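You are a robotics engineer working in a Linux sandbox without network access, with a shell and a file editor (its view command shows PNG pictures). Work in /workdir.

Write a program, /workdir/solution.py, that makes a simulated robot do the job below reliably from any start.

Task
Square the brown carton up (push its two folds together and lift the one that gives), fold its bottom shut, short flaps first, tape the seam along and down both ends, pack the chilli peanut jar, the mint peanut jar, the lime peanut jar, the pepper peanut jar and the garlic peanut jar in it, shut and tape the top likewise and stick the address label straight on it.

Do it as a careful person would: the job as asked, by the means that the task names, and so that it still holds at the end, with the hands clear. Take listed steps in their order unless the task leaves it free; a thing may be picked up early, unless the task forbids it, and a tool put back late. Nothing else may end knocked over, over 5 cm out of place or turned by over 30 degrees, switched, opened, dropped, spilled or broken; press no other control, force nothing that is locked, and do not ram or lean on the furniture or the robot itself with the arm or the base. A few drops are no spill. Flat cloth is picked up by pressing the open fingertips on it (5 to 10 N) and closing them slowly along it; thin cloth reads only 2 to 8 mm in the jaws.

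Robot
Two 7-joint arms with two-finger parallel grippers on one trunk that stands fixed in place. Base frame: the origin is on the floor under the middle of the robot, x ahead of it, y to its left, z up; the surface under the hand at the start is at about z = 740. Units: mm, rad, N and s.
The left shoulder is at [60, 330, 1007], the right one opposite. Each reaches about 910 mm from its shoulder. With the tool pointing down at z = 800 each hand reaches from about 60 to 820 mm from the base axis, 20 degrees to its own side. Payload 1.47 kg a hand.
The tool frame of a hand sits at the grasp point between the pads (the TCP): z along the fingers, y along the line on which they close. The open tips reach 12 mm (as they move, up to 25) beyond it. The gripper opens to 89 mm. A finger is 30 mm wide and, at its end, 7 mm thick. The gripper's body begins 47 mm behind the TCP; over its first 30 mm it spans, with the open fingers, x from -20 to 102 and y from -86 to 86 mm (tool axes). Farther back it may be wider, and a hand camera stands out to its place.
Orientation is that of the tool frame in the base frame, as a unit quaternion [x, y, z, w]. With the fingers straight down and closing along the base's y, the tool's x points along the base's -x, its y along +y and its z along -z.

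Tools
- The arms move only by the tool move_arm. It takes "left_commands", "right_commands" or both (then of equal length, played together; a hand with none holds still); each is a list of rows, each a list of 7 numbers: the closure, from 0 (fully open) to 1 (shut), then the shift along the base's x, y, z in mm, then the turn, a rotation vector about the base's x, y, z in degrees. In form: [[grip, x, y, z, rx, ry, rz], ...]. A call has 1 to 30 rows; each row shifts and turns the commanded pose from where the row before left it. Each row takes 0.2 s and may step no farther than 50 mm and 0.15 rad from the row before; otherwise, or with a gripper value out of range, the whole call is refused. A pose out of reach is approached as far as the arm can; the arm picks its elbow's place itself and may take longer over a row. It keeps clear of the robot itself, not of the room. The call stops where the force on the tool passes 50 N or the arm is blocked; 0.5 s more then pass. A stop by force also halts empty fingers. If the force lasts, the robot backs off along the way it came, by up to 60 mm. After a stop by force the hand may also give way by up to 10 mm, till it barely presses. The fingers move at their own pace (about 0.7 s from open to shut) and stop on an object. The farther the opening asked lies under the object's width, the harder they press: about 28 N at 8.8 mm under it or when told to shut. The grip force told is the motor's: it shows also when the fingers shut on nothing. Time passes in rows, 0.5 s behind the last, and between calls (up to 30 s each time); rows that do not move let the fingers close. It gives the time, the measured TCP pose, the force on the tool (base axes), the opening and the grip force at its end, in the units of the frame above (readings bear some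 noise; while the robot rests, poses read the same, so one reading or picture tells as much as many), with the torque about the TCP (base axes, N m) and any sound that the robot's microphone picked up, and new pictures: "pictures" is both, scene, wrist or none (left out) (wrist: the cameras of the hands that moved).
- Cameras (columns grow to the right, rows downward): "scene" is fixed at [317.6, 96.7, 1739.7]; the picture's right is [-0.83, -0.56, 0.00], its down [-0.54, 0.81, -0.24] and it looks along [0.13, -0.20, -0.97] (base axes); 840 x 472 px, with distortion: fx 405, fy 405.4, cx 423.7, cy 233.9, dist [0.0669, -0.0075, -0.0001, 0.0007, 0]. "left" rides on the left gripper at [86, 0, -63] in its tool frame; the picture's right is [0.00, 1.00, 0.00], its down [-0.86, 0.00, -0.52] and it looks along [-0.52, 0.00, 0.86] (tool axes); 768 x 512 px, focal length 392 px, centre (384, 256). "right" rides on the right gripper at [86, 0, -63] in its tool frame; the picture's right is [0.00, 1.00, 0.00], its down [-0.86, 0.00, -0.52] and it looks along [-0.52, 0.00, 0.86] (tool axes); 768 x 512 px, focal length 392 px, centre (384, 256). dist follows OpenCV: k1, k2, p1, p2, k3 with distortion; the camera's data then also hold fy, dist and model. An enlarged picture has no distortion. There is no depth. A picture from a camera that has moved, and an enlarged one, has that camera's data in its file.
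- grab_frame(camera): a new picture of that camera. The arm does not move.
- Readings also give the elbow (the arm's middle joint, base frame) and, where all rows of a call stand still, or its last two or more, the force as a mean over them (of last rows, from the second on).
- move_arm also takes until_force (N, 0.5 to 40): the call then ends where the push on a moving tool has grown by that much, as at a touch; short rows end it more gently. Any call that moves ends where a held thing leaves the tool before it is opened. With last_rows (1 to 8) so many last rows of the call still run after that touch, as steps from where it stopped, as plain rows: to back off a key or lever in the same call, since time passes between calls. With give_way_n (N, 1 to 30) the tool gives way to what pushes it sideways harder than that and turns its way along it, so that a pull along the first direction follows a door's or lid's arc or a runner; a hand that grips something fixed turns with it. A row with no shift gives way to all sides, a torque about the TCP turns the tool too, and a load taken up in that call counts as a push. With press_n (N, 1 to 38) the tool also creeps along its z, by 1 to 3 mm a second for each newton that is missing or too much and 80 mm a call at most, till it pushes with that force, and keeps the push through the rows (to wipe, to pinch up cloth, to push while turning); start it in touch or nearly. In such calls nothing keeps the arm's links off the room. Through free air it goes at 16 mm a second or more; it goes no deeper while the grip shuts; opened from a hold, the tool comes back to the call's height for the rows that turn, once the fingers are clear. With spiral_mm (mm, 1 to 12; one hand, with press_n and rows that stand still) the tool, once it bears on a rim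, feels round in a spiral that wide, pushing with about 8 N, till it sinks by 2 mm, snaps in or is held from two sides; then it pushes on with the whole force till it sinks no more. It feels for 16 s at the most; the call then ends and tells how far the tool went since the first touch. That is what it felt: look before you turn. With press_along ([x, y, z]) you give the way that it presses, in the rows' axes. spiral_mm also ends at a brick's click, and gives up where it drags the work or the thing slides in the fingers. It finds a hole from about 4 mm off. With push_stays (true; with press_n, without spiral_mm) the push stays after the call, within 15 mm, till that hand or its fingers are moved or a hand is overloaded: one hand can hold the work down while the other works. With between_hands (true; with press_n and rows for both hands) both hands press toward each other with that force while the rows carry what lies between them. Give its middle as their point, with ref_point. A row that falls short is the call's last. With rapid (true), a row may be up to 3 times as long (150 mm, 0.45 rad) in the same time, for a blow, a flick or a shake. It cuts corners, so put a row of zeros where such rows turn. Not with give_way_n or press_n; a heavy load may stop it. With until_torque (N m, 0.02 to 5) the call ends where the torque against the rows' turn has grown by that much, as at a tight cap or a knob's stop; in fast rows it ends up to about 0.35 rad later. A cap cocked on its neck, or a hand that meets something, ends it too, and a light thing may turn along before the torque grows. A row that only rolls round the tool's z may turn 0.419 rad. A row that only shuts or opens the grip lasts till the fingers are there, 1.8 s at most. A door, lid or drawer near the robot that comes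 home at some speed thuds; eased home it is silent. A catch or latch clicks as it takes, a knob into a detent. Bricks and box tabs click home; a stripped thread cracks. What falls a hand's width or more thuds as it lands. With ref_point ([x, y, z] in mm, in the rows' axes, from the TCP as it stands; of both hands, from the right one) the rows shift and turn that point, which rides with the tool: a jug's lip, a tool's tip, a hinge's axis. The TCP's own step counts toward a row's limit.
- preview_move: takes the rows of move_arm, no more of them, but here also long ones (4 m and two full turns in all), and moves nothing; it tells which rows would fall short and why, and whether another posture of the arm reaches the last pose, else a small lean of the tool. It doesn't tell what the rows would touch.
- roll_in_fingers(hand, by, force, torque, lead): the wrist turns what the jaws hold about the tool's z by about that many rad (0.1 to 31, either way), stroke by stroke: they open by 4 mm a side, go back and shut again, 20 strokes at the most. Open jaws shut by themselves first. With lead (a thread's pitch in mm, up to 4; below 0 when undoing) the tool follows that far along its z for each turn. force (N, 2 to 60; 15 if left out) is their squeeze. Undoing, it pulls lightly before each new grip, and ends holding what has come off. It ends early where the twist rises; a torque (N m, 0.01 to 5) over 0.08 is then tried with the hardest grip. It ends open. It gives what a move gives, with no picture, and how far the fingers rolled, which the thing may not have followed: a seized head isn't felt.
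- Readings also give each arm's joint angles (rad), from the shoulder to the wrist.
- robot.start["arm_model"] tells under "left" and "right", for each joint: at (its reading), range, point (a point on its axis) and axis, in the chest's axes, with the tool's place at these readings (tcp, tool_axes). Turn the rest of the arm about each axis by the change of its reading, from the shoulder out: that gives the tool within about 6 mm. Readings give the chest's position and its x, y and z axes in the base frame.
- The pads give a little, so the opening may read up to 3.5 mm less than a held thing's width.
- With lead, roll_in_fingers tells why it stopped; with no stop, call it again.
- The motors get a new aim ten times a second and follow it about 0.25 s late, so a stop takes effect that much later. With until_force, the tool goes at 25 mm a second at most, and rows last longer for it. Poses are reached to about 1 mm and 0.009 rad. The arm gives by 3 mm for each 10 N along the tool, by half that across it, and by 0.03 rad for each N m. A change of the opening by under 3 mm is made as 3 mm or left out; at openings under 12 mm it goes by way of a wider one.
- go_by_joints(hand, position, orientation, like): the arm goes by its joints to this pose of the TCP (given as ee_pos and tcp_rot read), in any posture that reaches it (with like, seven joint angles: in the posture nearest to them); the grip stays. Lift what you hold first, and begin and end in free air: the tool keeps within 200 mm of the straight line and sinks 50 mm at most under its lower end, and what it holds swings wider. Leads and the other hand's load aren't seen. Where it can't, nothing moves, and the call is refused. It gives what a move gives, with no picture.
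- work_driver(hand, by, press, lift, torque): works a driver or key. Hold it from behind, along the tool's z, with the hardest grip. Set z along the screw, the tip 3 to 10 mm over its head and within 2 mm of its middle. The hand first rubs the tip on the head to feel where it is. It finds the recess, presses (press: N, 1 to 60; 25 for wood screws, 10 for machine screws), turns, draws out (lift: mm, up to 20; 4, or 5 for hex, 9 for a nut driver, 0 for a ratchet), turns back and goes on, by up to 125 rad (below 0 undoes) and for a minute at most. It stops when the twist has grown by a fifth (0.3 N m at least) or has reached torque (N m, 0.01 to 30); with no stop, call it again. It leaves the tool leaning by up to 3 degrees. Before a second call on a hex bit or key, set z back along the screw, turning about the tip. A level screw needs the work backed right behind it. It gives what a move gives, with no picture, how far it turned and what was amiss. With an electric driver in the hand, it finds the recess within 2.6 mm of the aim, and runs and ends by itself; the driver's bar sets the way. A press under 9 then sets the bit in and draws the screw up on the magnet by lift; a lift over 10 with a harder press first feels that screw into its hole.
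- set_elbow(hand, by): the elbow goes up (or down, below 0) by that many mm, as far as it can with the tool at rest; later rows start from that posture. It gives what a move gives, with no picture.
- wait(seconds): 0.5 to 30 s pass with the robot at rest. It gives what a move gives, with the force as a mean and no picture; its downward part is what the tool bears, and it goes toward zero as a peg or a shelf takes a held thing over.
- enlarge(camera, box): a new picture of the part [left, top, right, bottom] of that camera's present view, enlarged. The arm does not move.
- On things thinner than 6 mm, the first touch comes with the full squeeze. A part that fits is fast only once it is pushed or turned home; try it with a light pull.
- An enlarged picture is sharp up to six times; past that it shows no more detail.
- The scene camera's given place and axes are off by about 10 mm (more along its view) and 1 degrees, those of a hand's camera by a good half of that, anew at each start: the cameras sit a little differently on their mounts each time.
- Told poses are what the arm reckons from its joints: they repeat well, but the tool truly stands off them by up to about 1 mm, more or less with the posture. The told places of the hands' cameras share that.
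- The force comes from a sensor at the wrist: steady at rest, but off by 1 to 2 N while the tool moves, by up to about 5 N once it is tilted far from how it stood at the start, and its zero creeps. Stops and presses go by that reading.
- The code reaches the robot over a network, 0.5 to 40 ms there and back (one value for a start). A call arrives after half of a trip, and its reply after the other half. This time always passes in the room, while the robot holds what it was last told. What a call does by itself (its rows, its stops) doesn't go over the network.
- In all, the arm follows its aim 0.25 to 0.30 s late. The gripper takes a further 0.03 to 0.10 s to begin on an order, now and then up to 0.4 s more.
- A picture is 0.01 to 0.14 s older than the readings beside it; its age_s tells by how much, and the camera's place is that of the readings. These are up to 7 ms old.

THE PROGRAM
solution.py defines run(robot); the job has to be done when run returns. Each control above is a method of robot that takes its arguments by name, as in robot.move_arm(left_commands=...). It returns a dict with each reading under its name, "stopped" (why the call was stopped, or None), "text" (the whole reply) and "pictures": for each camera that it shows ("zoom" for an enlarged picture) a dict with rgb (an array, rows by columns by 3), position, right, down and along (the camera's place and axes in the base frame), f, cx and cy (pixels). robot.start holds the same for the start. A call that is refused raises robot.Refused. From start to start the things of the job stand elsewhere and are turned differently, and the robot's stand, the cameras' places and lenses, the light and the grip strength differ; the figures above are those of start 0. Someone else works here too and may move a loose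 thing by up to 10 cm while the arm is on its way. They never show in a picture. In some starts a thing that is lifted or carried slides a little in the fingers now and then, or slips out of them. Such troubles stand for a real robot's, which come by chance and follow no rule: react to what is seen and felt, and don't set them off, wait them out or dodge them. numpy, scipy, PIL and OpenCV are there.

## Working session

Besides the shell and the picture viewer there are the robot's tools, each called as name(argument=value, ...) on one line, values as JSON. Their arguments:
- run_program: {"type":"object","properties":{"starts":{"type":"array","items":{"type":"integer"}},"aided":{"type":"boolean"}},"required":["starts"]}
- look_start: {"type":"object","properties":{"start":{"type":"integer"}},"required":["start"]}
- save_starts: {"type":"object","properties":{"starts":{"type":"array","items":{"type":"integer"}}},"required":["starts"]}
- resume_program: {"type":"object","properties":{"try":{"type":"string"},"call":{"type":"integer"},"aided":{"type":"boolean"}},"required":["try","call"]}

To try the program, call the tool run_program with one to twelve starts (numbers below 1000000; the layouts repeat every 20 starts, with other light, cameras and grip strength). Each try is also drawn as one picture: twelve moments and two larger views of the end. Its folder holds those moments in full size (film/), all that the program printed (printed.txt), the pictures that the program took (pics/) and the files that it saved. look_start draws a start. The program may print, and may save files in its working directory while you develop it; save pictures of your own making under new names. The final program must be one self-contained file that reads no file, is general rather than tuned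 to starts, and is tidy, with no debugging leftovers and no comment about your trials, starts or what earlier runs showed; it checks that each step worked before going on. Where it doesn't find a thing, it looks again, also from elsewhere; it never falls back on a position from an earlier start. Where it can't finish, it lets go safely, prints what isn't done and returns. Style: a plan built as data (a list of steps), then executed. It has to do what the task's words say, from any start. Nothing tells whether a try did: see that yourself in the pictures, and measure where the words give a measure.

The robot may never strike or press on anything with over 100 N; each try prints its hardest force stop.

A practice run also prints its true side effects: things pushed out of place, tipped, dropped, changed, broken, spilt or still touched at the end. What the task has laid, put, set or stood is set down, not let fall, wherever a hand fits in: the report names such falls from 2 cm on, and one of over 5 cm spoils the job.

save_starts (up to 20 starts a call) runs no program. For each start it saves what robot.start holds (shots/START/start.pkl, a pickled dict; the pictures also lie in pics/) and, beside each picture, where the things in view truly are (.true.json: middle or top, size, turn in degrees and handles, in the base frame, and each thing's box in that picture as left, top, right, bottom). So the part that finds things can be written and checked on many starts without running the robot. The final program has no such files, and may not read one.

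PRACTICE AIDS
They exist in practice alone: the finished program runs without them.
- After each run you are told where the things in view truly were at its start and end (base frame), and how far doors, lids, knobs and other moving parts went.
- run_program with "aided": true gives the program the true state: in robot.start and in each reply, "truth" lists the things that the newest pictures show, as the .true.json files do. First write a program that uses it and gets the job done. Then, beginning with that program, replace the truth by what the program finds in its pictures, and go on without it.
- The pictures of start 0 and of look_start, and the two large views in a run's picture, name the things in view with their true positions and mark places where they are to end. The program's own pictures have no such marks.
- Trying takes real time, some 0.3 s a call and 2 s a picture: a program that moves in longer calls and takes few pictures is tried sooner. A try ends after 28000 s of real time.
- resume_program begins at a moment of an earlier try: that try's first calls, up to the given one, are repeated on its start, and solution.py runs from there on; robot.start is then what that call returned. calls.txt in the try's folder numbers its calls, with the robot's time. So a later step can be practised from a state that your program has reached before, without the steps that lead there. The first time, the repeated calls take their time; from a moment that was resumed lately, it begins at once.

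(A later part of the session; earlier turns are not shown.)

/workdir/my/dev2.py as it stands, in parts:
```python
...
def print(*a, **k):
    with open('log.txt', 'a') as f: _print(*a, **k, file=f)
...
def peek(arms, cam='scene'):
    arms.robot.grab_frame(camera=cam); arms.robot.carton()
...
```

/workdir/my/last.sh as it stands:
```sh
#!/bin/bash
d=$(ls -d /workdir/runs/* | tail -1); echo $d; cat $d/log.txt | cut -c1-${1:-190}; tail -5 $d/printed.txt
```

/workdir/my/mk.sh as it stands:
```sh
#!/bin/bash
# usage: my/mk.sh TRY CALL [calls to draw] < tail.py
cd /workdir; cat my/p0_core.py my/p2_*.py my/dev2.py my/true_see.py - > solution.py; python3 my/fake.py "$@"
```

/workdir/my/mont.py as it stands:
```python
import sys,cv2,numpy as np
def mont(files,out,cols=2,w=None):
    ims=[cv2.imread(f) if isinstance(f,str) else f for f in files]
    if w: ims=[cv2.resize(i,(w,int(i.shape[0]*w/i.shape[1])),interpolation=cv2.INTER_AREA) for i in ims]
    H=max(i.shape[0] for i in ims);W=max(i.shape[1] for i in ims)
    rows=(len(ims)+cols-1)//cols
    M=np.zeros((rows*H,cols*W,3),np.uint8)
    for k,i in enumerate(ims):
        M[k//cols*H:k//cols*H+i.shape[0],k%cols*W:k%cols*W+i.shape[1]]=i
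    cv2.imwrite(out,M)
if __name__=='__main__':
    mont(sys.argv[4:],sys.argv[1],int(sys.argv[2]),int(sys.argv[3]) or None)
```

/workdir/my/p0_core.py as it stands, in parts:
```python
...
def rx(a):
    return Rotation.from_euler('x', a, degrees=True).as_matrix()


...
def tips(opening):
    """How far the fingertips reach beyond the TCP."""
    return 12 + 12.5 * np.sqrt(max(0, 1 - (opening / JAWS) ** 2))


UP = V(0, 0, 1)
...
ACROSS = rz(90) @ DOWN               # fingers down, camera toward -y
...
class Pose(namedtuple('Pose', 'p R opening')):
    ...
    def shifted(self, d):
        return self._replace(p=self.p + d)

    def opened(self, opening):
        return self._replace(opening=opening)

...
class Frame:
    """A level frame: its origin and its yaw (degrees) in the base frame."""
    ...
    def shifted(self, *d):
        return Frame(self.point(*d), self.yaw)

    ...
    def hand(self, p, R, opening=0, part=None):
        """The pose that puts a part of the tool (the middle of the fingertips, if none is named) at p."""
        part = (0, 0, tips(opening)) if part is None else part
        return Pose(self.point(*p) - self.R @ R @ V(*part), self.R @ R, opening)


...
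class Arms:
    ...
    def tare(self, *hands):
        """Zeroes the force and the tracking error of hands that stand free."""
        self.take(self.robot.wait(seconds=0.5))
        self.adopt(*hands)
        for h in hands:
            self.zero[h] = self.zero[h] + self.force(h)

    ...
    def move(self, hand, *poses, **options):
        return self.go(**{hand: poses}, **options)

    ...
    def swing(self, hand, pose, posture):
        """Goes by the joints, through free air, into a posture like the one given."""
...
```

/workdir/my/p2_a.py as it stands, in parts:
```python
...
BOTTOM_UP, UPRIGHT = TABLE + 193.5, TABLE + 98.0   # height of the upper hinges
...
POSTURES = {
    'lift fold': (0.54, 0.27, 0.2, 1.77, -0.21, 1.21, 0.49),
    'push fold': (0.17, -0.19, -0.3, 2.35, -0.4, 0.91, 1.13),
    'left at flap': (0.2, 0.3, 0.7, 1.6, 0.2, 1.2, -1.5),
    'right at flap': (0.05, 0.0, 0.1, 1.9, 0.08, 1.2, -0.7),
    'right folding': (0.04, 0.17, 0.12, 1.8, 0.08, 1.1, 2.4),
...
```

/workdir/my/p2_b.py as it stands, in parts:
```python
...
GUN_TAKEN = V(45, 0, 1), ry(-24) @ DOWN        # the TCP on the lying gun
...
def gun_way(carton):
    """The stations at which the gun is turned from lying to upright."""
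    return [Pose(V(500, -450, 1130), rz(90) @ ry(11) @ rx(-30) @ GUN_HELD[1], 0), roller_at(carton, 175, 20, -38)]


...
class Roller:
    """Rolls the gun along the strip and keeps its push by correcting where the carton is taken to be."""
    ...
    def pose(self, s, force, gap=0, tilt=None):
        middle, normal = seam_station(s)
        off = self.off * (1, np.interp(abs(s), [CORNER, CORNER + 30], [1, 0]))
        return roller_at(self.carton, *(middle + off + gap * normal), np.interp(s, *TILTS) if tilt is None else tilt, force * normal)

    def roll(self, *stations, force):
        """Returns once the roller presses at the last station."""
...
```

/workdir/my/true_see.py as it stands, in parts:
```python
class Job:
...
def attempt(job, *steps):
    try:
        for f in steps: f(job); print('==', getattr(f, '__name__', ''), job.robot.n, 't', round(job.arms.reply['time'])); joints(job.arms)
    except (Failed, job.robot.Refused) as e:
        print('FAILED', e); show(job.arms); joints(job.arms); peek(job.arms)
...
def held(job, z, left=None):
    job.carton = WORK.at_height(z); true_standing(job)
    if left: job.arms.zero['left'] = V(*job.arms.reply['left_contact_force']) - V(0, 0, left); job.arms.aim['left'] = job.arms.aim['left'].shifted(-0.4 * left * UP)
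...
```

resume_program(try="052_start15", call=281, aided=true)

```text
start 15: the program ran to its end; ended at 587 s after 29 calls; force stops 0; side effects: carton back top is still touched; tape gun is still touched; picture: runs/053_start15/film.png
truly, at the start (base frame, mm): brown carton middle [475.0, -125.0, 742.0], turned -90.0 degrees; chilli peanut jar middle [373.0, 166.0, 788.0], turned -99.0 degrees; brown carton inside top [430.0, -125.0, 838.0], turned -90.0 degrees; mint peanut jar middle [419.0, 74.0, 788.0], turned -90.0 degrees; lime peanut jar middle [465.0, 166.0, 788.0], turned -81.0 degrees; pepper peanut jar middle [511.0, 74.0, 788.0], turned -99.0 degrees; garlic peanut jar middle [557.0, 166.0, 788.0], turned -90.0 degrees; address label middle [669.0, 85.0, 815.0], turned -90.0 degrees; brown carton left bottom flap middle [380.0, -105.0, 749.0], turned to 0.0 degrees (shut 90.0, open 0.0); brown carton front bottom flap middle [376.0, -125.0, 742.0], turned to 0.0 degrees (shut 90.0, open 0.0); brown carton left wall middle [475.0, -105.0, 749.0], turned to 2.0 degrees (shut 90.0, open 0.0); jar board middle [465.0, 120.0, 745.0], turned -90.0 degrees; brown carton back bottom flap middle [376.0, -315.0, 752.0], turned to 0.0 degrees (shut 90.0, open 0.0); brown carton back wall middle [475.0, -315.0, 752.0], turned to 178.0 degrees (shut 90.0, open 0.0); brown carton left top flap middle [570.0, -105.0, 749.0], turned to 0.0 degrees (shut 90.0, open 0.0); brown carton front top flap middle [574.0, -125.0, 742.0], turned to 0.0 degrees (shut 90.0, open 0.0)
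truly, at the end (base frame, mm): brown carton middle [433.0, -225.0, 792.0], turned 139.0 degrees; lime peanut jar middle [398.0, 96.0, 788.0], turned -82.0 degrees; address label middle [669.0, 85.0, 815.0], turned -90.0 degrees; brown carton back top flap middle [525.0, -112.0, 843.0], turned to 90.2 degrees (shut 90.0, open 0.0); brown carton right top flap middle [444.0, -104.0, 839.0], turned to 90.0 degrees (shut 90.0, open 0.0); red tape gun middle [492.0, -145.0, 1063.0], turned -42.0 degrees; brown carton back wall middle [557.0, -76.0, 792.0], turned to 92.0 degrees (shut 90.0, open 0.0); brown carton front top flap middle [465.0, -189.0, 843.0], turned to 90.2 degrees (shut 90.0, open 0.0); brown carton right wall middle [407.0, -73.0, 792.0], turned to 88.0 degrees (shut 90.0, open 0.0); brown carton left top flap middle [545.0, -197.0, 839.0], turned to 90.0 degrees (shut 90.0, open 0.0); jar board middle [465.0, 120.0, 745.0], turned -90.0 degrees; label feeder middle [695.0, 85.0, 777.0], turned -90.0 degrees; leaflet middle [845.0, -220.0, 873.0], turned -90.0 degrees
truly, parts that move: brown carton left bottom flap turns from 90 (shut) to 0 (open) degrees: 0 at the start, 0 to 0 on the way, 0 at the end; brown carton front bottom flap turns from 90 (shut) to 0 (open) degrees: 0 at the start, 0 to 90 on the way, 90 at the end; brown carton left wall turns from 90 (shut) to 0 (open) degrees: 2 at the start, 2 to 88 on the way, 88 at the end; brown carton back bottom flap turns from 90 (shut) to 0 (open) degrees: 0 at the start, 0 to 0 on the way, 0 at the end; brown carton back wall turns from 90 (shut) to 0 (open) degrees: 178 at the start, 92 to 178 on the way, 92 at the end; brown carton left top flap turns from 90 (shut) to 0 (open) degrees: 0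 at the start, 0 to 90 on the way, 90 at the end; brown carton front top flap turns from 90 (shut) to 0 (open) degrees: 0 at the start, 0 to 90.3 on the way, 90.2 at the end; brown carton right top flap turns from 90 (shut) to 0 (open) degrees: 90 at the start, 90 to 90 on the way, 90 at the end
```

```bash
cd /workdir; my/last.sh 220; d=$(ls -d runs/* | tail -1); python3 my/mont.py my/a.png 2 700 $(ls $d/pics/*left.png | tail -2)
```

```text
/workdir/runs/053_start15
   [1] carton [433, -225, 792] yaw 139 tilt 90  Fb=90 Bt=90 Ft=90 Lt=90 Rt=90 Bw=92 Lw=88 Rw=88
   true [ 496.4 -152.   792. ] -41.0 expected [ 510. -148.  838.] -42
   [4 move_arm] heard: rip
[4] s 187 felt 5.6 [0. 0.] [5.6 0.3 0.2] 21.9 left [ 0.5  0.  16.3]
   [5 move_arm] heard: snap, rip
[5] s 177 felt 5.5 [-0.4 -0. ] [ 5.5  0.8 -0.3] 22.5 left [ 0.4 -0.2 16.6]
   [6 move_arm] heard: rip
[6] s 167 felt 6.0 [-0.9 -0. ] [6.  0.5 0.2] 22.5 left [ 0.4 -0.  16.6]
   [7 move_arm] heard: rip
[7] s 141 felt 6.0 [-0.9 -0. ] [ 6.   0.3 -0.2] 22.5 left [ 0.4  0.  16.6]
   [8 move_arm] heard: rip
[8] corner l p[-66.9 -12.4  29.9] F[ 0.9  0.1 15.9] w0.0 r p[147.6   2.3 219. ] F[ 4.1 -0.1  4.3] w21.9
[9] s 113 felt 4.7 [-1. -0.] [5.2 0.2 4.7] 22.5 left [ 0.8 -0.1 16.3]
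[10] s 100 felt 6.9 [-1.  -0.6] [7.9 1.  6.9] 23.1 left [ 1.  -0.2 16. ]
   [11 move_arm] heard: rip
[12] s 85 felt 15.3 [-1.  -0.1] [ 0.2  0.2 15.3] 21.9 left [ 2.7 -0.3 15.7]
   [13 move_arm] heard: rip
[13] s 73 felt 11.7 [-1.   2.9] [ 1.5 -0.  11.7] 21.9 left [ 2.5 -0.4 15.6]
   [14] carton [433, -225, 792] yaw 139 tilt 90  Fb=90 Bt=90 Ft=90 Lt=90 Rt=90 Bw=92 Lw=88 Rw=88
   [16 move_arm] heard: rip
[16] s 51 felt 9.6 [-1.   5.5] [-0.2 -0.2  9.6] 21.9 left [ 2.4 -0.4 15.6]
[17] s 39 felt 6.9 [-1.   7.1] [ 0.9 -0.2  6.9] 21.9 left [ 2.3 -0.7 15.8]
   [18] carton [433, -225, 792] yaw 139 tilt 90  Fb=90 Bt=90 Ft=90 Lt=90 Rt=90 Bw=92 Lw=88 Rw=88
   [19 move_arm] heard: rip
   [23 move_arm] heard: rip
[23] s 9 felt 7.0 [-1.   7.5] [0.1 0.1 7. ] 21.9 left [-9.1  0.6 18.7]
   [24 move_arm] heard: rip
[24] s -3 felt 6.7 [-1.  8.] [ 0.8 -0.3  6.7] 21.9 left [-9.1  0.6 18.8]
   [25] carton [433, -225, 792] yaw 139 tilt 90  Fb=90 Bt=90 Ft=90 Lt=90 Rt=90 Bw=92 Lw=88 Rw=88
   [26 move_arm] heard: rip, rip
[26] s -40 felt 6.6 [-1.   8.3] [0.4 0.5 6.6] 21.9 left [-9.   0.5 18.6]
   [27] carton [433, -225, 792] yaw 139 tilt 90  Fb=90 Bt=90 Ft=90 Lt=90 Rt=90 Bw=92 Lw=88 Rw=88
   [29] carton [433, -225, 792] yaw 139 tilt 90  Fb=90 Bt=90 Ft=90 Lt=90 Rt=90 Bw=92 Lw=88 Rw=88
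== test 29 t 587
   q [-0.15, 0.91, 0.91, 1.49, 0.06, 1.12, -1.75] [0.4, -0.59, 0.01, 2.52, 0.75, 0.42, -1.08]
```

View /workdir/my/a.png

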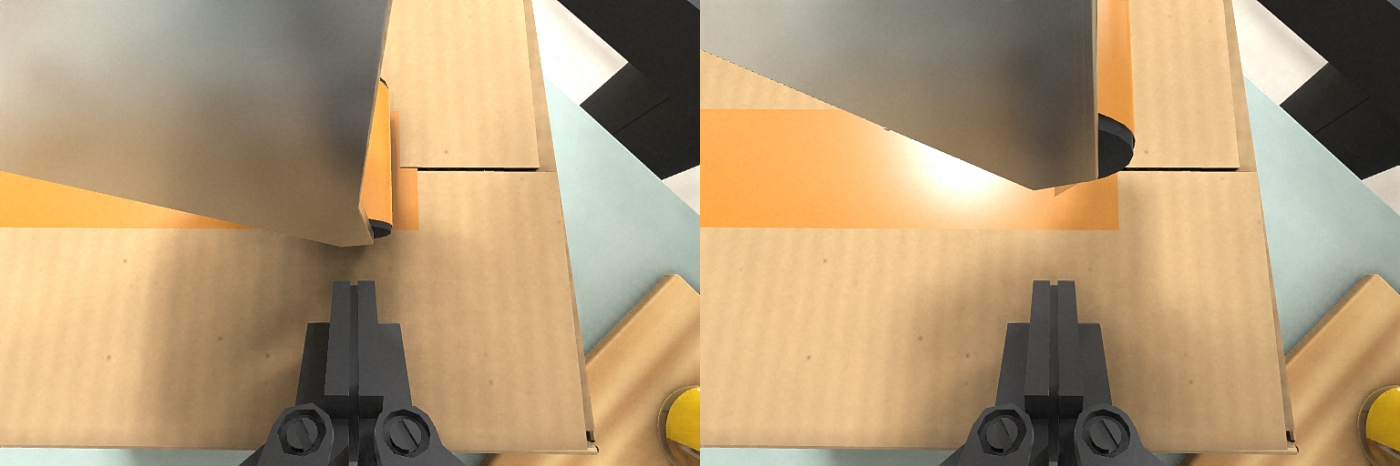

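```bash
cd /workdir; python3 - <<'EOF'
import json,sys,numpy as np
from scipy.spatial.transform import Rotation as Rot
np.set_printoptions(precision=1,suppress=True)
RG=Rot.from_euler('y',-37.3,degrees=True).as_matrix()@np.diag([-1.,1,-1]); GP=np.array([41.3,-.3,-3])
for r in ('042','043','045','046','047','050','052','053'):
    for l in open(f'runs/{r}_start15/states.jsonl'):
        d=json.loads(l)
        for t in d.get('truth') or []:
            if t['name']=='red tape gun' and d['right_grip_width']>15 and d['right_grip_width']<40:
                R=Rot.from_quat(d['right_tcp_rot']).as_matrix(); p=np.array(d['right_ee_pos'])
                print(r,d['n'],'mid in gun frame',RG@(R.T@(np.array(t['centre'])-p))+GP, [RG@(R.T@(np.array(h)-p))+GP for h in t.get('handles',[])], d['right_grip_width'],np.array(d['right_contact_force']))
EOF
```

```text
042 6 mid in gun frame [88.  16.6  7.7] [array([ -2.3,  -0.2, -14.5])] 21.9 [ 0.8 -0.4  0.1]
042 7 mid in gun frame [93.1 16.6  1.2] [array([-0.3, -0.3, -0.1])] 21.9 [ 0.2  0.  -4.2]
042 8 mid in gun frame [93.8 16.8  1.2] [array([-0.5,  0.6,  0.7])] 21.9 [ 0.4  0.  -3.4]
042 9 mid in gun frame [99.  17.6 -2.1] [array([ 4.7, -0.2, -0.1])] 21.9 [ 0.7  0.5 -2.6]
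042 10 mid in gun frame [98.7 17.9 -2.2] [array([ 5.2, -0.7,  0.2])] 21.9 [ 0.9  0.1 -2.5]
042 11 mid in gun frame [98.7 18.  -2.2] [array([ 5.3, -0.6,  0.4])] 21.9 [ 0.9  0.1 -2.5]
042 12 mid in gun frame [98.7 17.  -2. ] [array([ 5. , -0.4,  0.5])] 21.9 [ 1.4 -0.8 -2.6]
042 13 mid in gun frame [98.4 17.7 -2.2] [array([ 5.2, -0.3, -0.1])] 21.9 [ 4.6 -2.8 -2.5]Traceback (most recent call last):
  File "<stdin>", line 9, in <module>
KeyError: 'right_grip_width'
```

```bash
cd /workdir; cat > my/seat.py <<'EOF'
import json,sys,numpy as np,glob
from scipy.spatial.transform import Rotation as Rot
np.set_printoptions(precision=1,suppress=True)
RG=Rot.from_euler('y',-37.3,degrees=True).as_matrix()@np.diag([-1.,1,-1]); GP=np.array([41.3,-.3,-3])
for r in sys.argv[1:]:
    last=None
    for l in open(glob.glob(f'/workdir/runs/{r}_*')[0]+'/states.jsonl'):
        d=json.loads(l)
        if 'right_grip_width' not in d: continue
        for t in d.get('truth') or []:
            if t['name']=='red tape gun' and d['right_grip_width']>15 and d['right_grip_width']<40:
                R=Rot.from_quat(d['right_tcp_rot']).as_matrix(); p=np.array(d['right_ee_pos']); m=RG@(R.T@(np.array(t['centre'])-p))+GP; h=RG@(R.T@(np.array(t['handles'][0])-p))+GP
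                if last is None or np.abs(m-last).max()>1.8: print(r,d['n'],'mid',m,'handle',h, d['right_grip_width'],np.array(d['right_contact_force'])); last=m
EOF
python3 my/seat.py 042 043 045 047 050 052 053
```

```text
042 6 mid [88.  16.6  7.7] handle [ -2.3  -0.2 -14.5] 21.9 [ 0.8 -0.4  0.1]
042 7 mid [93.1 16.6  1.2] handle [-0.3 -0.3 -0.1] 21.9 [ 0.2  0.  -4.2]
042 9 mid [99.  17.6 -2.1] handle [ 4.7 -0.2 -0.1] 21.9 [ 0.7  0.5 -2.6]
042 30 mid [96.5 27.9 -0.9] handle [ 7.  -6.6 -2.5] 29.1 [ 7.4 -6.   3.5]
042 31 mid [97.9 16.9  4.7] handle [ 4.6 -0.3 -9.2] 21.9 [ 1.5 -0.7  7.4]
042 40 mid [91.6 26.1  2.2] handle [  3.4  -8.2 -10.5] 28.8 [2.2 1.8 8. ]
042 41 mid [89.  33.6  0.6] handle [  6.8 -12.7  -9.2] 35.1 [3.1 3.  9.1]
042 44 mid [87.5 36.1  1. ] handle [  7.  -13.9  -8.8] 36.9 [ 2.8  3.2 10.5]
042 46 mid [84.8 38.2  0.3] handle [  7.9 -16.2  -8.9] 39.9 [ 2.2  3.3 13.2]
043 2 mid [94.1 17.7  1.8] handle [ 0.   0.5 -0.1] 21.9 [ 1.   0.2 -2.7]
045 2 mid [93.9 17.4  1.5] handle [ 0.6 -0.8 -0.4] 21.9 [ 0.5 -0.4  5.2]
045 15 mid [93.5 15.5  3. ] handle [ 0.5  1.6 -1.5] 22.8 [-4.1  4.3 -1.8]
045 21 mid [93.9 17.7  2.7] handle [ 0.3  0.6 -0.1] 21.9 [ 0.6 -0.4 -2.4]
045 22 mid [93.6 16.6  0.9] handle [ 0.4 -0.7 -0.6] 21.9 [ 0.1 -0.5 -3.7]
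045 24 mid [89.5 16.4  7.6] handle [ -2.1  -0.4 -13.7] 21.9 [ 0.8 -1.4  0. ]
047 2 mid [93.9 16.1  3.4] handle [ 0.1  1.  -1.1] 22.8 [-2.1  2.4 -3.6]
050 8 mid [95.9 16.8  8.8] handle [  4.5  -1.2 -13.3] 21.9 [ 0.3 -0.5  0. ]
050 9 mid [101.7  17.1  -9.6] handle [ 8.7 -0.  -2.8] 21.9 [ 0.3 -0.7 -4. ]
050 13 mid [107.2  17.6  -9. ] handle [13.  -0.1 -1.3] 21.9 [ 0.7 -0.4 -2.6]
052 6 mid [96.2 16.9  9.5] handle [  4.8  -1.1 -12.5] 21.9 [-0.2 -0.2 -0.2]
052 7 mid [100.5  17.2   1.5] handle [ 7.3  0.1 -0.4] 21.9 [ 0.4 -0.8 -4.3]
052 18 mid [99.  23.7  2.6] handle [ 9.1 -3.7 -0.3] 26.1 [ 8.9 -5.2  5.3]
052 19 mid [97.8 16.9  4.8] handle [ 4.8 -0.  -3.8] 21.9 [ 1.9 -1.3  9.5]
052 30 mid [95.7 17.3  6. ] handle [ 3.7 -0.9 -6.9] 21.9 [-2.7  2.2  5. ]
052 32 mid [94.5 19.9  6. ] handle [ 3.2 -2.7 -7.5] 23.7 [-4.9  6.4  9.4]
052 33 mid [87.8 26.3  8.8] handle [  1.3  -7.9 -11.1] 28.5 [-3.4  4.   7. ]
052 34 mid [81.8 31.1 10.1] handle [  0.7 -12.5 -15.1] 32.4 [-1.1  1.7  6.9]
052 36 mid [79.  16.6 23.4] handle [  2.5   0.3 -30.3] 21.9 [ 1.  -1.5 -3.2]
053 2 mid [101.2  17.5  -4. ] handle [ 7.8  0.3 -0.7] 21.9 [ 0.9 -0.4 -3. ]
053 10 mid [101.6  19.8  -3.8] handle [ 8.4 -1.5 -1. ] 23.1 [ 7.4 -4.9  4. ]
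053 11 mid [102.3  17.   -3.4] handle [ 8.4 -0.1 -1.2] 21.9 [ 1.1 -1.1  4. ]
```

```bash
cd /workdir; ls runs/0{3,4}*/pics/*right.png | tr '\n' ' ' | sed 's/runs\///g; s/_start[0-9]*\/pics//g; s/_right.png//g'; cat my/gfit.py | head -40
```

```text
030/104 032/125 033/142 036/105 037/156 039/000 039/002 039/005 039/008 039/010 039/013 039/015 039/018 039/000 039/002 039/005 039/008 039/010 039/013 039/015 039/018 039/000 039/002 039/005 039/008 039/010 039/013 039/015 039/018 039/000 039/002 039/005 039/008 039/010 039/013 039/015 039/018 039/000 039/002 039/000 039/002 039/005 039/008 039/010 039/013 039/015 039/018 040/000 041/000 044/166 048/203 049/216 049/302 import sys,json,glob; sys.path.insert(0,'/workdir/my')
from base import *
d=sorted(glob.glob('/workdir/runs/*'))[-1] if len(sys.argv)<2 else glob.glob('/workdir/runs/'+sys.argv[1]+'*')[0]
for l in open(d+'/states.jsonl'):
    s=json.loads(l)
    if 'right_ee_pos' in s: p=V(*s['right_ee_pos']); R=Rot.from_quat(s['right_tcp_rot']).as_matrix()
    for t in s.get('truth',[]):
        if t['name']=='red tape gun' and s['call']=='grab_frame':
            h=R.T@(V(*t['handles'][0])-p); c=R.T@(V(*t['centre'])-p); v=c-h
            al=np.degrees(np.arctan2(v[2],v[0])); Rg=ry(-al)@rz(180)@DOWN
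            print(s['n'],'alpha %.1f'%al,'g',-Rg@h,'twist %.1f'%(np.degrees(np.arctan2((Rg@v)[1],(Rg@v)[0])-np.arctan2(17,94))),'yaw',t['yaw'],'tilt',t['tilt'])
```

```bash
cd /workdir; my/mk.sh 052_start15 272 <<'EOF'
def test(job):
    arms, gun = job.arms, job.gun
    def grasp(up, opening):
        return gun.hand(GUN_TAKEN[0] + up * UP, GUN_TAKEN[1], opening, part=(0, 0, 0))
    arms.swing('right', grasp(200, 54), POSTURES['over gun'])
    arms.move('right', grasp(200, 54), pictures='wrist')
    arms.move('right', grasp(80, 54), pictures='wrist')
    arms.move('right', grasp(15, 54))
    arms.move('right', grasp(0, 54), step=5)
    arms.move('right', grasp(0, 0), pictures='wrist')
    arms.move('right', grasp(60, 0), step=8, rest=2, pictures='wrist')
    arms.move('right', grasp(250, 0), *gun_way(job.carton), step=25, turn=5.5, pictures='both')
    peek(arms, 'left')
def run(robot):
    job=Job(robot); held(job, UPRIGHT, 17); job.gun = Frame((418, -551, 769), 0)
    attempt(job, test)
EOF
```

```text
Traceback (most recent call last):
  File "/workdir/my/fake.py", line 68, in <module>
    f=Fake(state(sys.argv[1],int(sys.argv[2]))); g['FAKE']=f; g['run'](f); pickle.dump(f.rec,open('/tmp/dry/rows.pkl','wb')); print(*[l for l in open('log.txt') if l.startswith(('FAIL',))],sep='',end=''); print('dry ok',f.n,'calls',round(f.t),'s',{h:np.round(f.q[h],2) for h in H})
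  File "/workdir/my/fake.py", line 15, in __init__
    s.start=dict(st,text=''); s.q={h:np.array(st[h+'_joint angles']) for h in H}
                                              ~~^^^^^^^^^^^^^^^^^^^
KeyError: 'left_joint angles'
```

resume_program(try="052_start15", call=272, aided=true)

```text
start 15: the program ran to its end; ended at 546 s after 11 calls; force stops 0; side effects: carton back top is still touched; carton front top is still touched; tape gun is still touched; picture: runs/054_start15/film.png
truly, at the start (base frame, mm): brown carton middle [475.0, -125.0, 742.0], turned -90.0 degrees; chilli peanut jar middle [373.0, 166.0, 788.0], turned -99.0 degrees; brown carton inside top [430.0, -125.0, 838.0], turned -90.0 degrees; mint peanut jar middle [419.0, 74.0, 788.0], turned -90.0 degrees; lime peanut jar middle [465.0, 166.0, 788.0], turned -81.0 degrees; pepper peanut jar middle [511.0, 74.0, 788.0], turned -99.0 degrees; garlic peanut jar middle [557.0, 166.0, 788.0], turned -90.0 degrees; address label middle [669.0, 85.0, 815.0], turned -90.0 degrees; brown carton left bottom flap middle [380.0, -105.0, 749.0], turned to 0.0 degrees (shut 90.0, open 0.0); brown carton front bottom flap middle [376.0, -125.0, 742.0], turned to 0.0 degrees (shut 90.0, open 0.0); brown carton left wall middle [475.0, -105.0, 749.0], turned to 2.0 degrees (shut 90.0, open 0.0); jar board middle [465.0, 120.0, 745.0], turned -90.0 degrees; brown carton back bottom flap middle [376.0, -315.0, 752.0], turned to 0.0 degrees (shut 90.0, open 0.0); brown carton back wall middle [475.0, -315.0, 752.0], turned to 178.0 degrees (shut 90.0, open 0.0); brown carton left top flap middle [570.0, -105.0, 749.0], turned to 0.0 degrees (shut 90.0, open 0.0); brown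 carton front top flap middle [574.0, -125.0, 742.0], turned to 0.0 degrees (shut 90.0, open 0.0)
truly, at the end (base frame, mm): brown carton middle [433.0, -225.0, 792.0], turned 139.0 degrees; lime peanut jar middle [398.0, 96.0, 788.0], turned -82.0 degrees; address label middle [669.0, 85.0, 815.0], turned -90.0 degrees; brown carton right top flap middle [444.0, -104.0, 839.0], turned to 90.0 degrees (shut 90.0, open 0.0); red tape gun middle [724.0, -349.0, 938.0], turned 139.0 degrees; brown carton front top flap middle [465.0, -189.0, 843.0], turned to 90.2 degrees (shut 90.0, open 0.0); brown carton back top flap middle [525.0, -112.0, 843.0], turned to 90.2 degrees (shut 90.0, open 0.0); brown carton right wall middle [407.0, -73.0, 792.0], turned to 88.0 degrees (shut 90.0, open 0.0); brown carton left top flap middle [545.0, -197.0, 839.0], turned to 90.0 degrees (shut 90.0, open 0.0); brown carton back wall middle [557.0, -76.0, 792.0], turned to 92.0 degrees (shut 90.0, open 0.0); leaflet middle [845.0, -220.0, 873.0], turned -90.0 degrees; jar board middle [465.0, 120.0, 745.0], turned -90.0 degrees; label feeder middle [695.0, 85.0, 777.0], turned -90.0 degrees
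truly, parts that move: brown carton left bottom flap turns from 90 (shut) to 0 (open) degrees: 0 at the start, 0 to 0 on the way, 0 at the end; brown carton front bottom flap turns from 90 (shut) to 0 (open) degrees: 0 at the start, 0 to 90 on the way, 90 at the end; brown carton left wall turns from 90 (shut) to 0 (open) degrees: 2 at the start, 2 to 88 on the way, 88 at the end; brown carton back bottom flap turns from 90 (shut) to 0 (open) degrees: 0 at the start, 0 to 0 on the way, 0 at the end; brown carton back wall turns from 90 (shut) to 0 (open) degrees: 178 at the start, 92 to 178 on the way, 92 at the end; brown carton left top flap turns from 90 (shut) to 0 (open) degrees: 0 at the start, 0 to 90 on the way, 90 at the end; brown carton front top flap turns from 90 (shut) to 0 (open) degrees: 0 at the start, 0 to 90.2 on the way, 90.2 at the end; brown carton right top flap turns from 90 (shut) to 0 (open) degrees: 90 at the start, 90 to 90 on the way, 90 at the end
```

```bash
cd /workdir; python3 my/seat.py 054; d=$(ls -d runs/* | tail -1); ls $d/pics/*.png; python3 my/mont.py my/a.png 3 560 $(ls $d/pics/*right.png | sed -n '1p;2p;3p;4p;$p') $(ls $d/pics/*left.png | tail -1)
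```

```text
054 7 mid [89.3 16.5  7.1] handle [ -2.   -0.7 -14.9] 21.9 [ 0.4 -0.5  2.1]
054 8 mid [93.6 17.  -0.4] handle [ 0.  -0.1 -0.5] 21.9 [ 0.4 -0.7 -4.2]
runs/054_start15/pics/328_scene.png
runs/054_start15/pics/330_right.png
runs/054_start15/pics/331_right.png
runs/054_start15/pics/334_right.png
runs/054_start15/pics/335_right.png
runs/054_start15/pics/336_right.png
runs/054_start15/pics/336_scene.png
runs/054_start15/pics/337_right.png
runs/054_start15/pics/337_scene.png
runs/054_start15/pics/338_left.png
```

View /workdir/my/a.png

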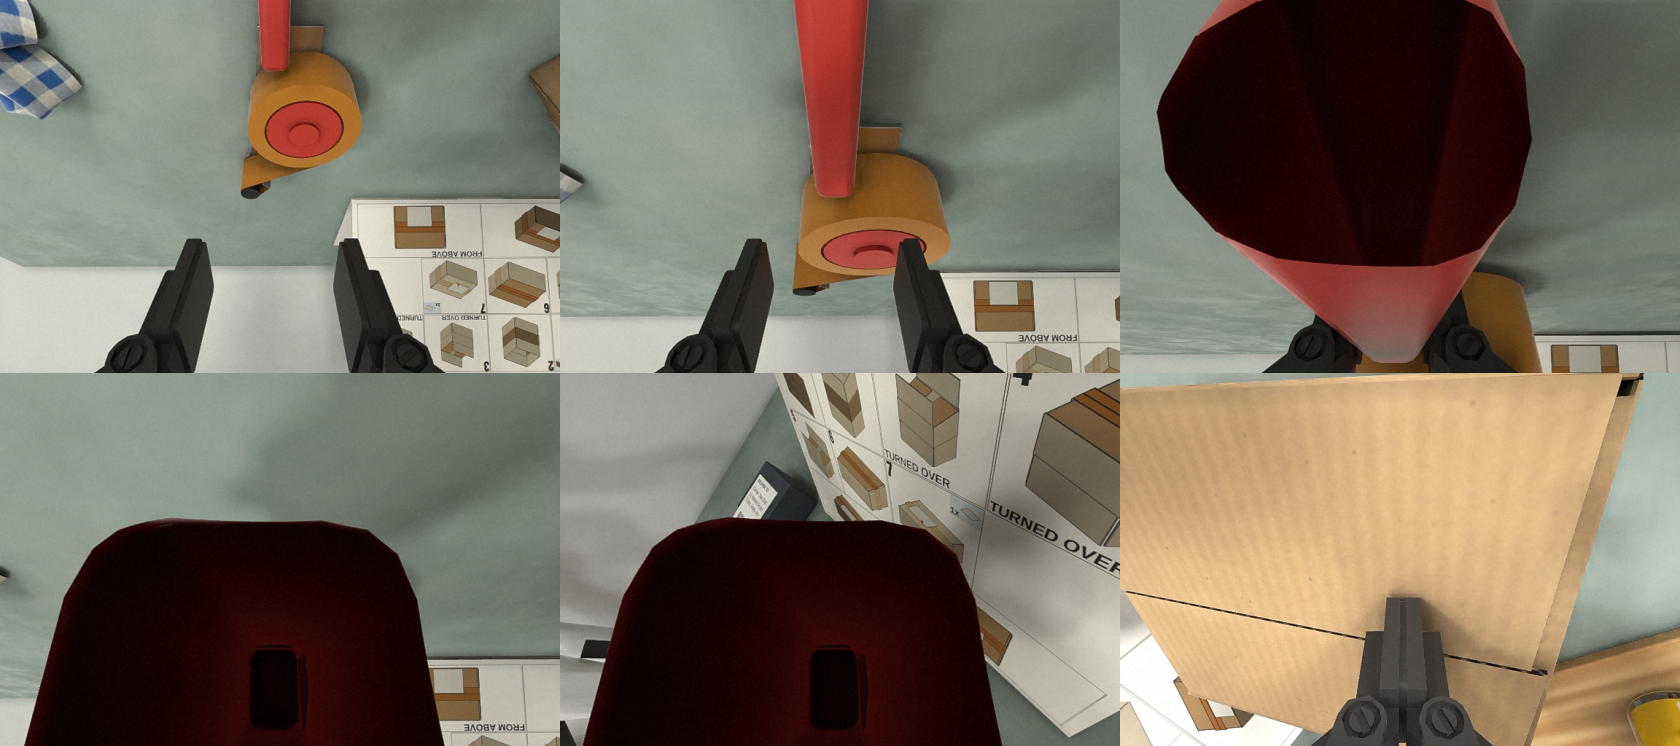

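```bash
cd /workdir; tail -4 runs/054_start15/calls.txt; my/mk.sh 054_start15 282 <<'EOF'
def test(job):
    arms, carton = job.arms, job.carton
    def brace(z): return carton.hand((-40, 66, z), rx(-42) @ ACROSS, part=(-15, 0, tips(0)))
    roller = Roller(arms, carton)
    arms.move('right', roller.pose(105, 0, 40), roller.pose(105, 0, 10), step=20, turn=5)
    arms.tare('right')
    for stations in ([105], [80], [55]):
        roller.roll(*stations, force=6)
    arms.move('left', arms.aim['left'].shifted(20 * UP), brace(25), brace(8), step=15)
    arms.tare('left')
    arms.move('left', brace(-5), step=4, rest=2)
    s = 55
    for v in (-10, -14, -18, -22, -26):
        roller.carton = carton.shifted(0, v, 0); print('lateral', v)
        arms.move('right', roller.pose(s, 0, 4), step=6)
        roller.roll(s, force=6); s -= 30; roller.roll(s, force=6)
    peek(arms, 'left')
    arms.move('right', roller.pose(s, 0, 4), roller.pose(s, 0, 60), step=6); peek(arms, 'left')
    roller.carton = carton; print('again')
    arms.move('right', roller.pose(40, 0, 30), roller.pose(40, 0, 5), step=12)
    for stations in ([40], [0], [-50], [-100]):
        roller.roll(*stations, force=6)
    arms.move('right', roller.pose(-100, 0, 4), roller.pose(-100, 0, 60), step=6); peek(arms, 'left')
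    arms.move('right', roller.pose(-100, 0, 120), step=6); print('120')
    arms.move('right', roller.pose(-100, 0, 180), step=6); print('180')
def run(robot):
    job=Job(robot); held(job, UPRIGHT, 17); job.arms.aim['right'] = job.arms.aim['right'].opened(0)
    attempt(job, test)
EOF
```

```text
280 535.1 s move_arm
281 542.5 s move_arm
282 546.3 s move_arm
283 546.4 s grab_frame
dry ok 35 calls 60 s {'left': array([-0.1,  0.9,  0.9,  1.4,  0.1,  1.2, -1.8]), 'right': array([-0. , -0.8,  0.5,  2.3,  0.7,  0.6, -0.8])}
```

resume_program(try="054_start15", call=282, aided=true)

```text
start 15: the program ran to its end; ended at 558 s after 12 calls; force stops 0; side effects: carton back top is still touched; carton front top is still touched; picture: runs/055_start15/film.png
truly, at the start (base frame, mm): brown carton middle [475.0, -125.0, 742.0], turned -90.0 degrees; chilli peanut jar middle [373.0, 166.0, 788.0], turned -99.0 degrees; brown carton inside top [430.0, -125.0, 838.0], turned -90.0 degrees; mint peanut jar middle [419.0, 74.0, 788.0], turned -90.0 degrees; lime peanut jar middle [465.0, 166.0, 788.0], turned -81.0 degrees; pepper peanut jar middle [511.0, 74.0, 788.0], turned -99.0 degrees; garlic peanut jar middle [557.0, 166.0, 788.0], turned -90.0 degrees; address label middle [669.0, 85.0, 815.0], turned -90.0 degrees; brown carton left bottom flap middle [380.0, -105.0, 749.0], turned to 0.0 degrees (shut 90.0, open 0.0); brown carton front bottom flap middle [376.0, -125.0, 742.0], turned to 0.0 degrees (shut 90.0, open 0.0); brown carton left wall middle [475.0, -105.0, 749.0], turned to 2.0 degrees (shut 90.0, open 0.0); jar board middle [465.0, 120.0, 745.0], turned -90.0 degrees; brown carton back bottom flap middle [376.0,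 -315.0, 752.0], turned to 0.0 degrees (shut 90.0, open 0.0); brown carton back wall middle [475.0, -315.0, 752.0], turned to 178.0 degrees (shut 90.0, open 0.0); brown carton left top flap middle [570.0, -105.0, 749.0], turned to 0.0 degrees (shut 90.0, open 0.0); brown carton front top flap middle [574.0, -125.0, 742.0], turned to 0.0 degrees (shut 90.0, open 0.0)
truly, at the end (base frame, mm): brown carton middle [433.0, -225.0, 792.0], turned 139.0 degrees; mint peanut jar middle [493.0, -144.0, 783.0], turned 167.0 degrees; lime peanut jar middle [398.0, 96.0, 788.0], turned -82.0 degrees; address label middle [669.0, 85.0, 815.0], turned -90.0 degrees; brown carton right top flap middle [444.0, -104.0, 839.0], turned to 89.7 degrees (shut 90.0, open 0.0); brown carton front top flap middle [465.0, -189.0, 843.0], turned to 89.5 degrees (shut 90.0, open 0.0); brown carton back top flap middle [525.0, -112.0, 843.0], turned to 89.5 degrees (shut 90.0, open 0.0); brown carton right wall middle [407.0, -73.0, 792.0], turned to 88.0 degrees (shut 90.0, open 0.0); brown carton left top flap middle [545.0, -197.0, 839.0], turned to 89.7 degrees (shut 90.0, open 0.0); brown carton back wall middle [557.0, -76.0, 792.0], turned to 92.0 degrees (shut 90.0, open 0.0); brown carton left wall middle [583.0, -228.0, 792.0], turned to 88.0 degrees (shut 90.0, open 0.0); jar board middle [465.0, 120.0, 745.0], turned -90.0 degrees; leaflet middle [845.0, -220.0, 873.0], turned -90.0 degrees; label feeder middle [695.0, 85.0, 777.0], turned -90.0 degrees; red tape gun middle [466.0, -579.0, 769.0], turned 28.0 degrees
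truly, parts that move: brown carton left bottom flap turns from 90 (shut) to 0 (open) degrees: 0 at the start, 0 to 89.8 on the way, 89.8 at the end; brown carton front bottom flap turns from 90 (shut) to 0 (open) degrees: 0 at the start, 0 to 90 on the way, 90 at the end; brown carton left wall turns from 90 (shut) to 0 (open) degrees: 2 at the start, 2 to 88 on the way, 88 at the end; brown carton back bottom flap turns from 90 (shut) to 0 (open) degrees: 0 at the start, 0 to 90 on the way, 90 at the end; brown carton back wall turns from 90 (shut) to 0 (open) degrees: 178 at the start, 92 to 178 on the way, 92 at the end; brown carton left top flap turns from 90 (shut) to 0 (open) degrees: 0 at the start, 0 to 90 on the way, 89.7 at the end; brown carton front top flap turns from 90 (shut) to 0 (open) degrees: 0 at the start, 0 to 90.2 on the way, 89.5 at the end; brown carton right top flap turns from 90 (shut) to 0 (open) degrees: 90 at the start, 89.7 to 90 on the way, 89.7 at the end
```

```bash
cd /workdir; my/last.sh 110 | grep -v carton; python3 my/seat.py 055;  d=$(ls -d runs/* | tail -1); python3 my/mont.py my/a.png 3 520 $(ls $d/pics/*left.png | tail -3)
```

```text
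/workdir/runs/055_start15
   true [ 496.4 -152.   792. ] -41.0 expected [ 510. -148.  838.] -42
[5] s 105 felt -0.1 [0. 0.] [ 0.1  0.  -0.1] 0.0 left [ 0.6 -0.  16.6]
[6] s 105 felt 0.3 [ 0.  -2.7] [0.2 0.4 0.3] 0.0 left [ 0.6  0.2 16.4]
[7] s 105 felt 0.1 [ 0.  -5.3] [0.1 0.  0.1] 0.0 left [ 0.5  0.  16.5]
[8] s 105 felt 0.0 [ 0.  -7.9] [0.1 0.2 0. ] 0.0 left [ 0.5  0.  16.5]
[9] s 105 felt 0.1 [  0.  -10.6] [0.1 0.1 0.1] 0.0 left [ 0.6 -0.1 16.7]
[10] s 105 felt 0.0 [  0.  -13.3] [0.1 0.1 0. ] 0.0 left [ 0.7 -0.  16.6]
[11] s 105 felt 0.2 [  0.  -15.9] [0.1 0.2 0.2] 0.0 left [ 0.5  0.  16.5]
[11]  l p[ 437.7 -117.4  869.7] F[ 0.4 -0.3 16.5] w0.0 r p[ 603.8 -241.2 1029.3] F[0.3 0.1 0.2] w0.0
   q [0.27, 0.41, 0.65, 1.98, -0.49, 0.61, -1.11] [0.17, -0.07, -0.18, 2.2, 1.18, 0.71, -1.7]ls: cannot access 'runs/055_start15/pics/*left.png': No such file or directory
Traceback (most recent call last):
  File "/workdir/my/mont.py", line 12, in <module>
    mont(sys.argv[4:],sys.argv[1],int(sys.argv[2]),int(sys.argv[3]) or None)
    ~~~~^^^^^^^^^^^^^^^^^^^^^^^^^^^^^^^^^^^^^^^^^^^^^^^^^^^^^^^^^^^^^^^^^^^^
  File "/workdir/my/mont.py", line 5, in mont
    H=max(i.shape[0] for i in ims);W=max(i.shape[1] for i in ims)
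ValueError: max() iterable argument is empty
```

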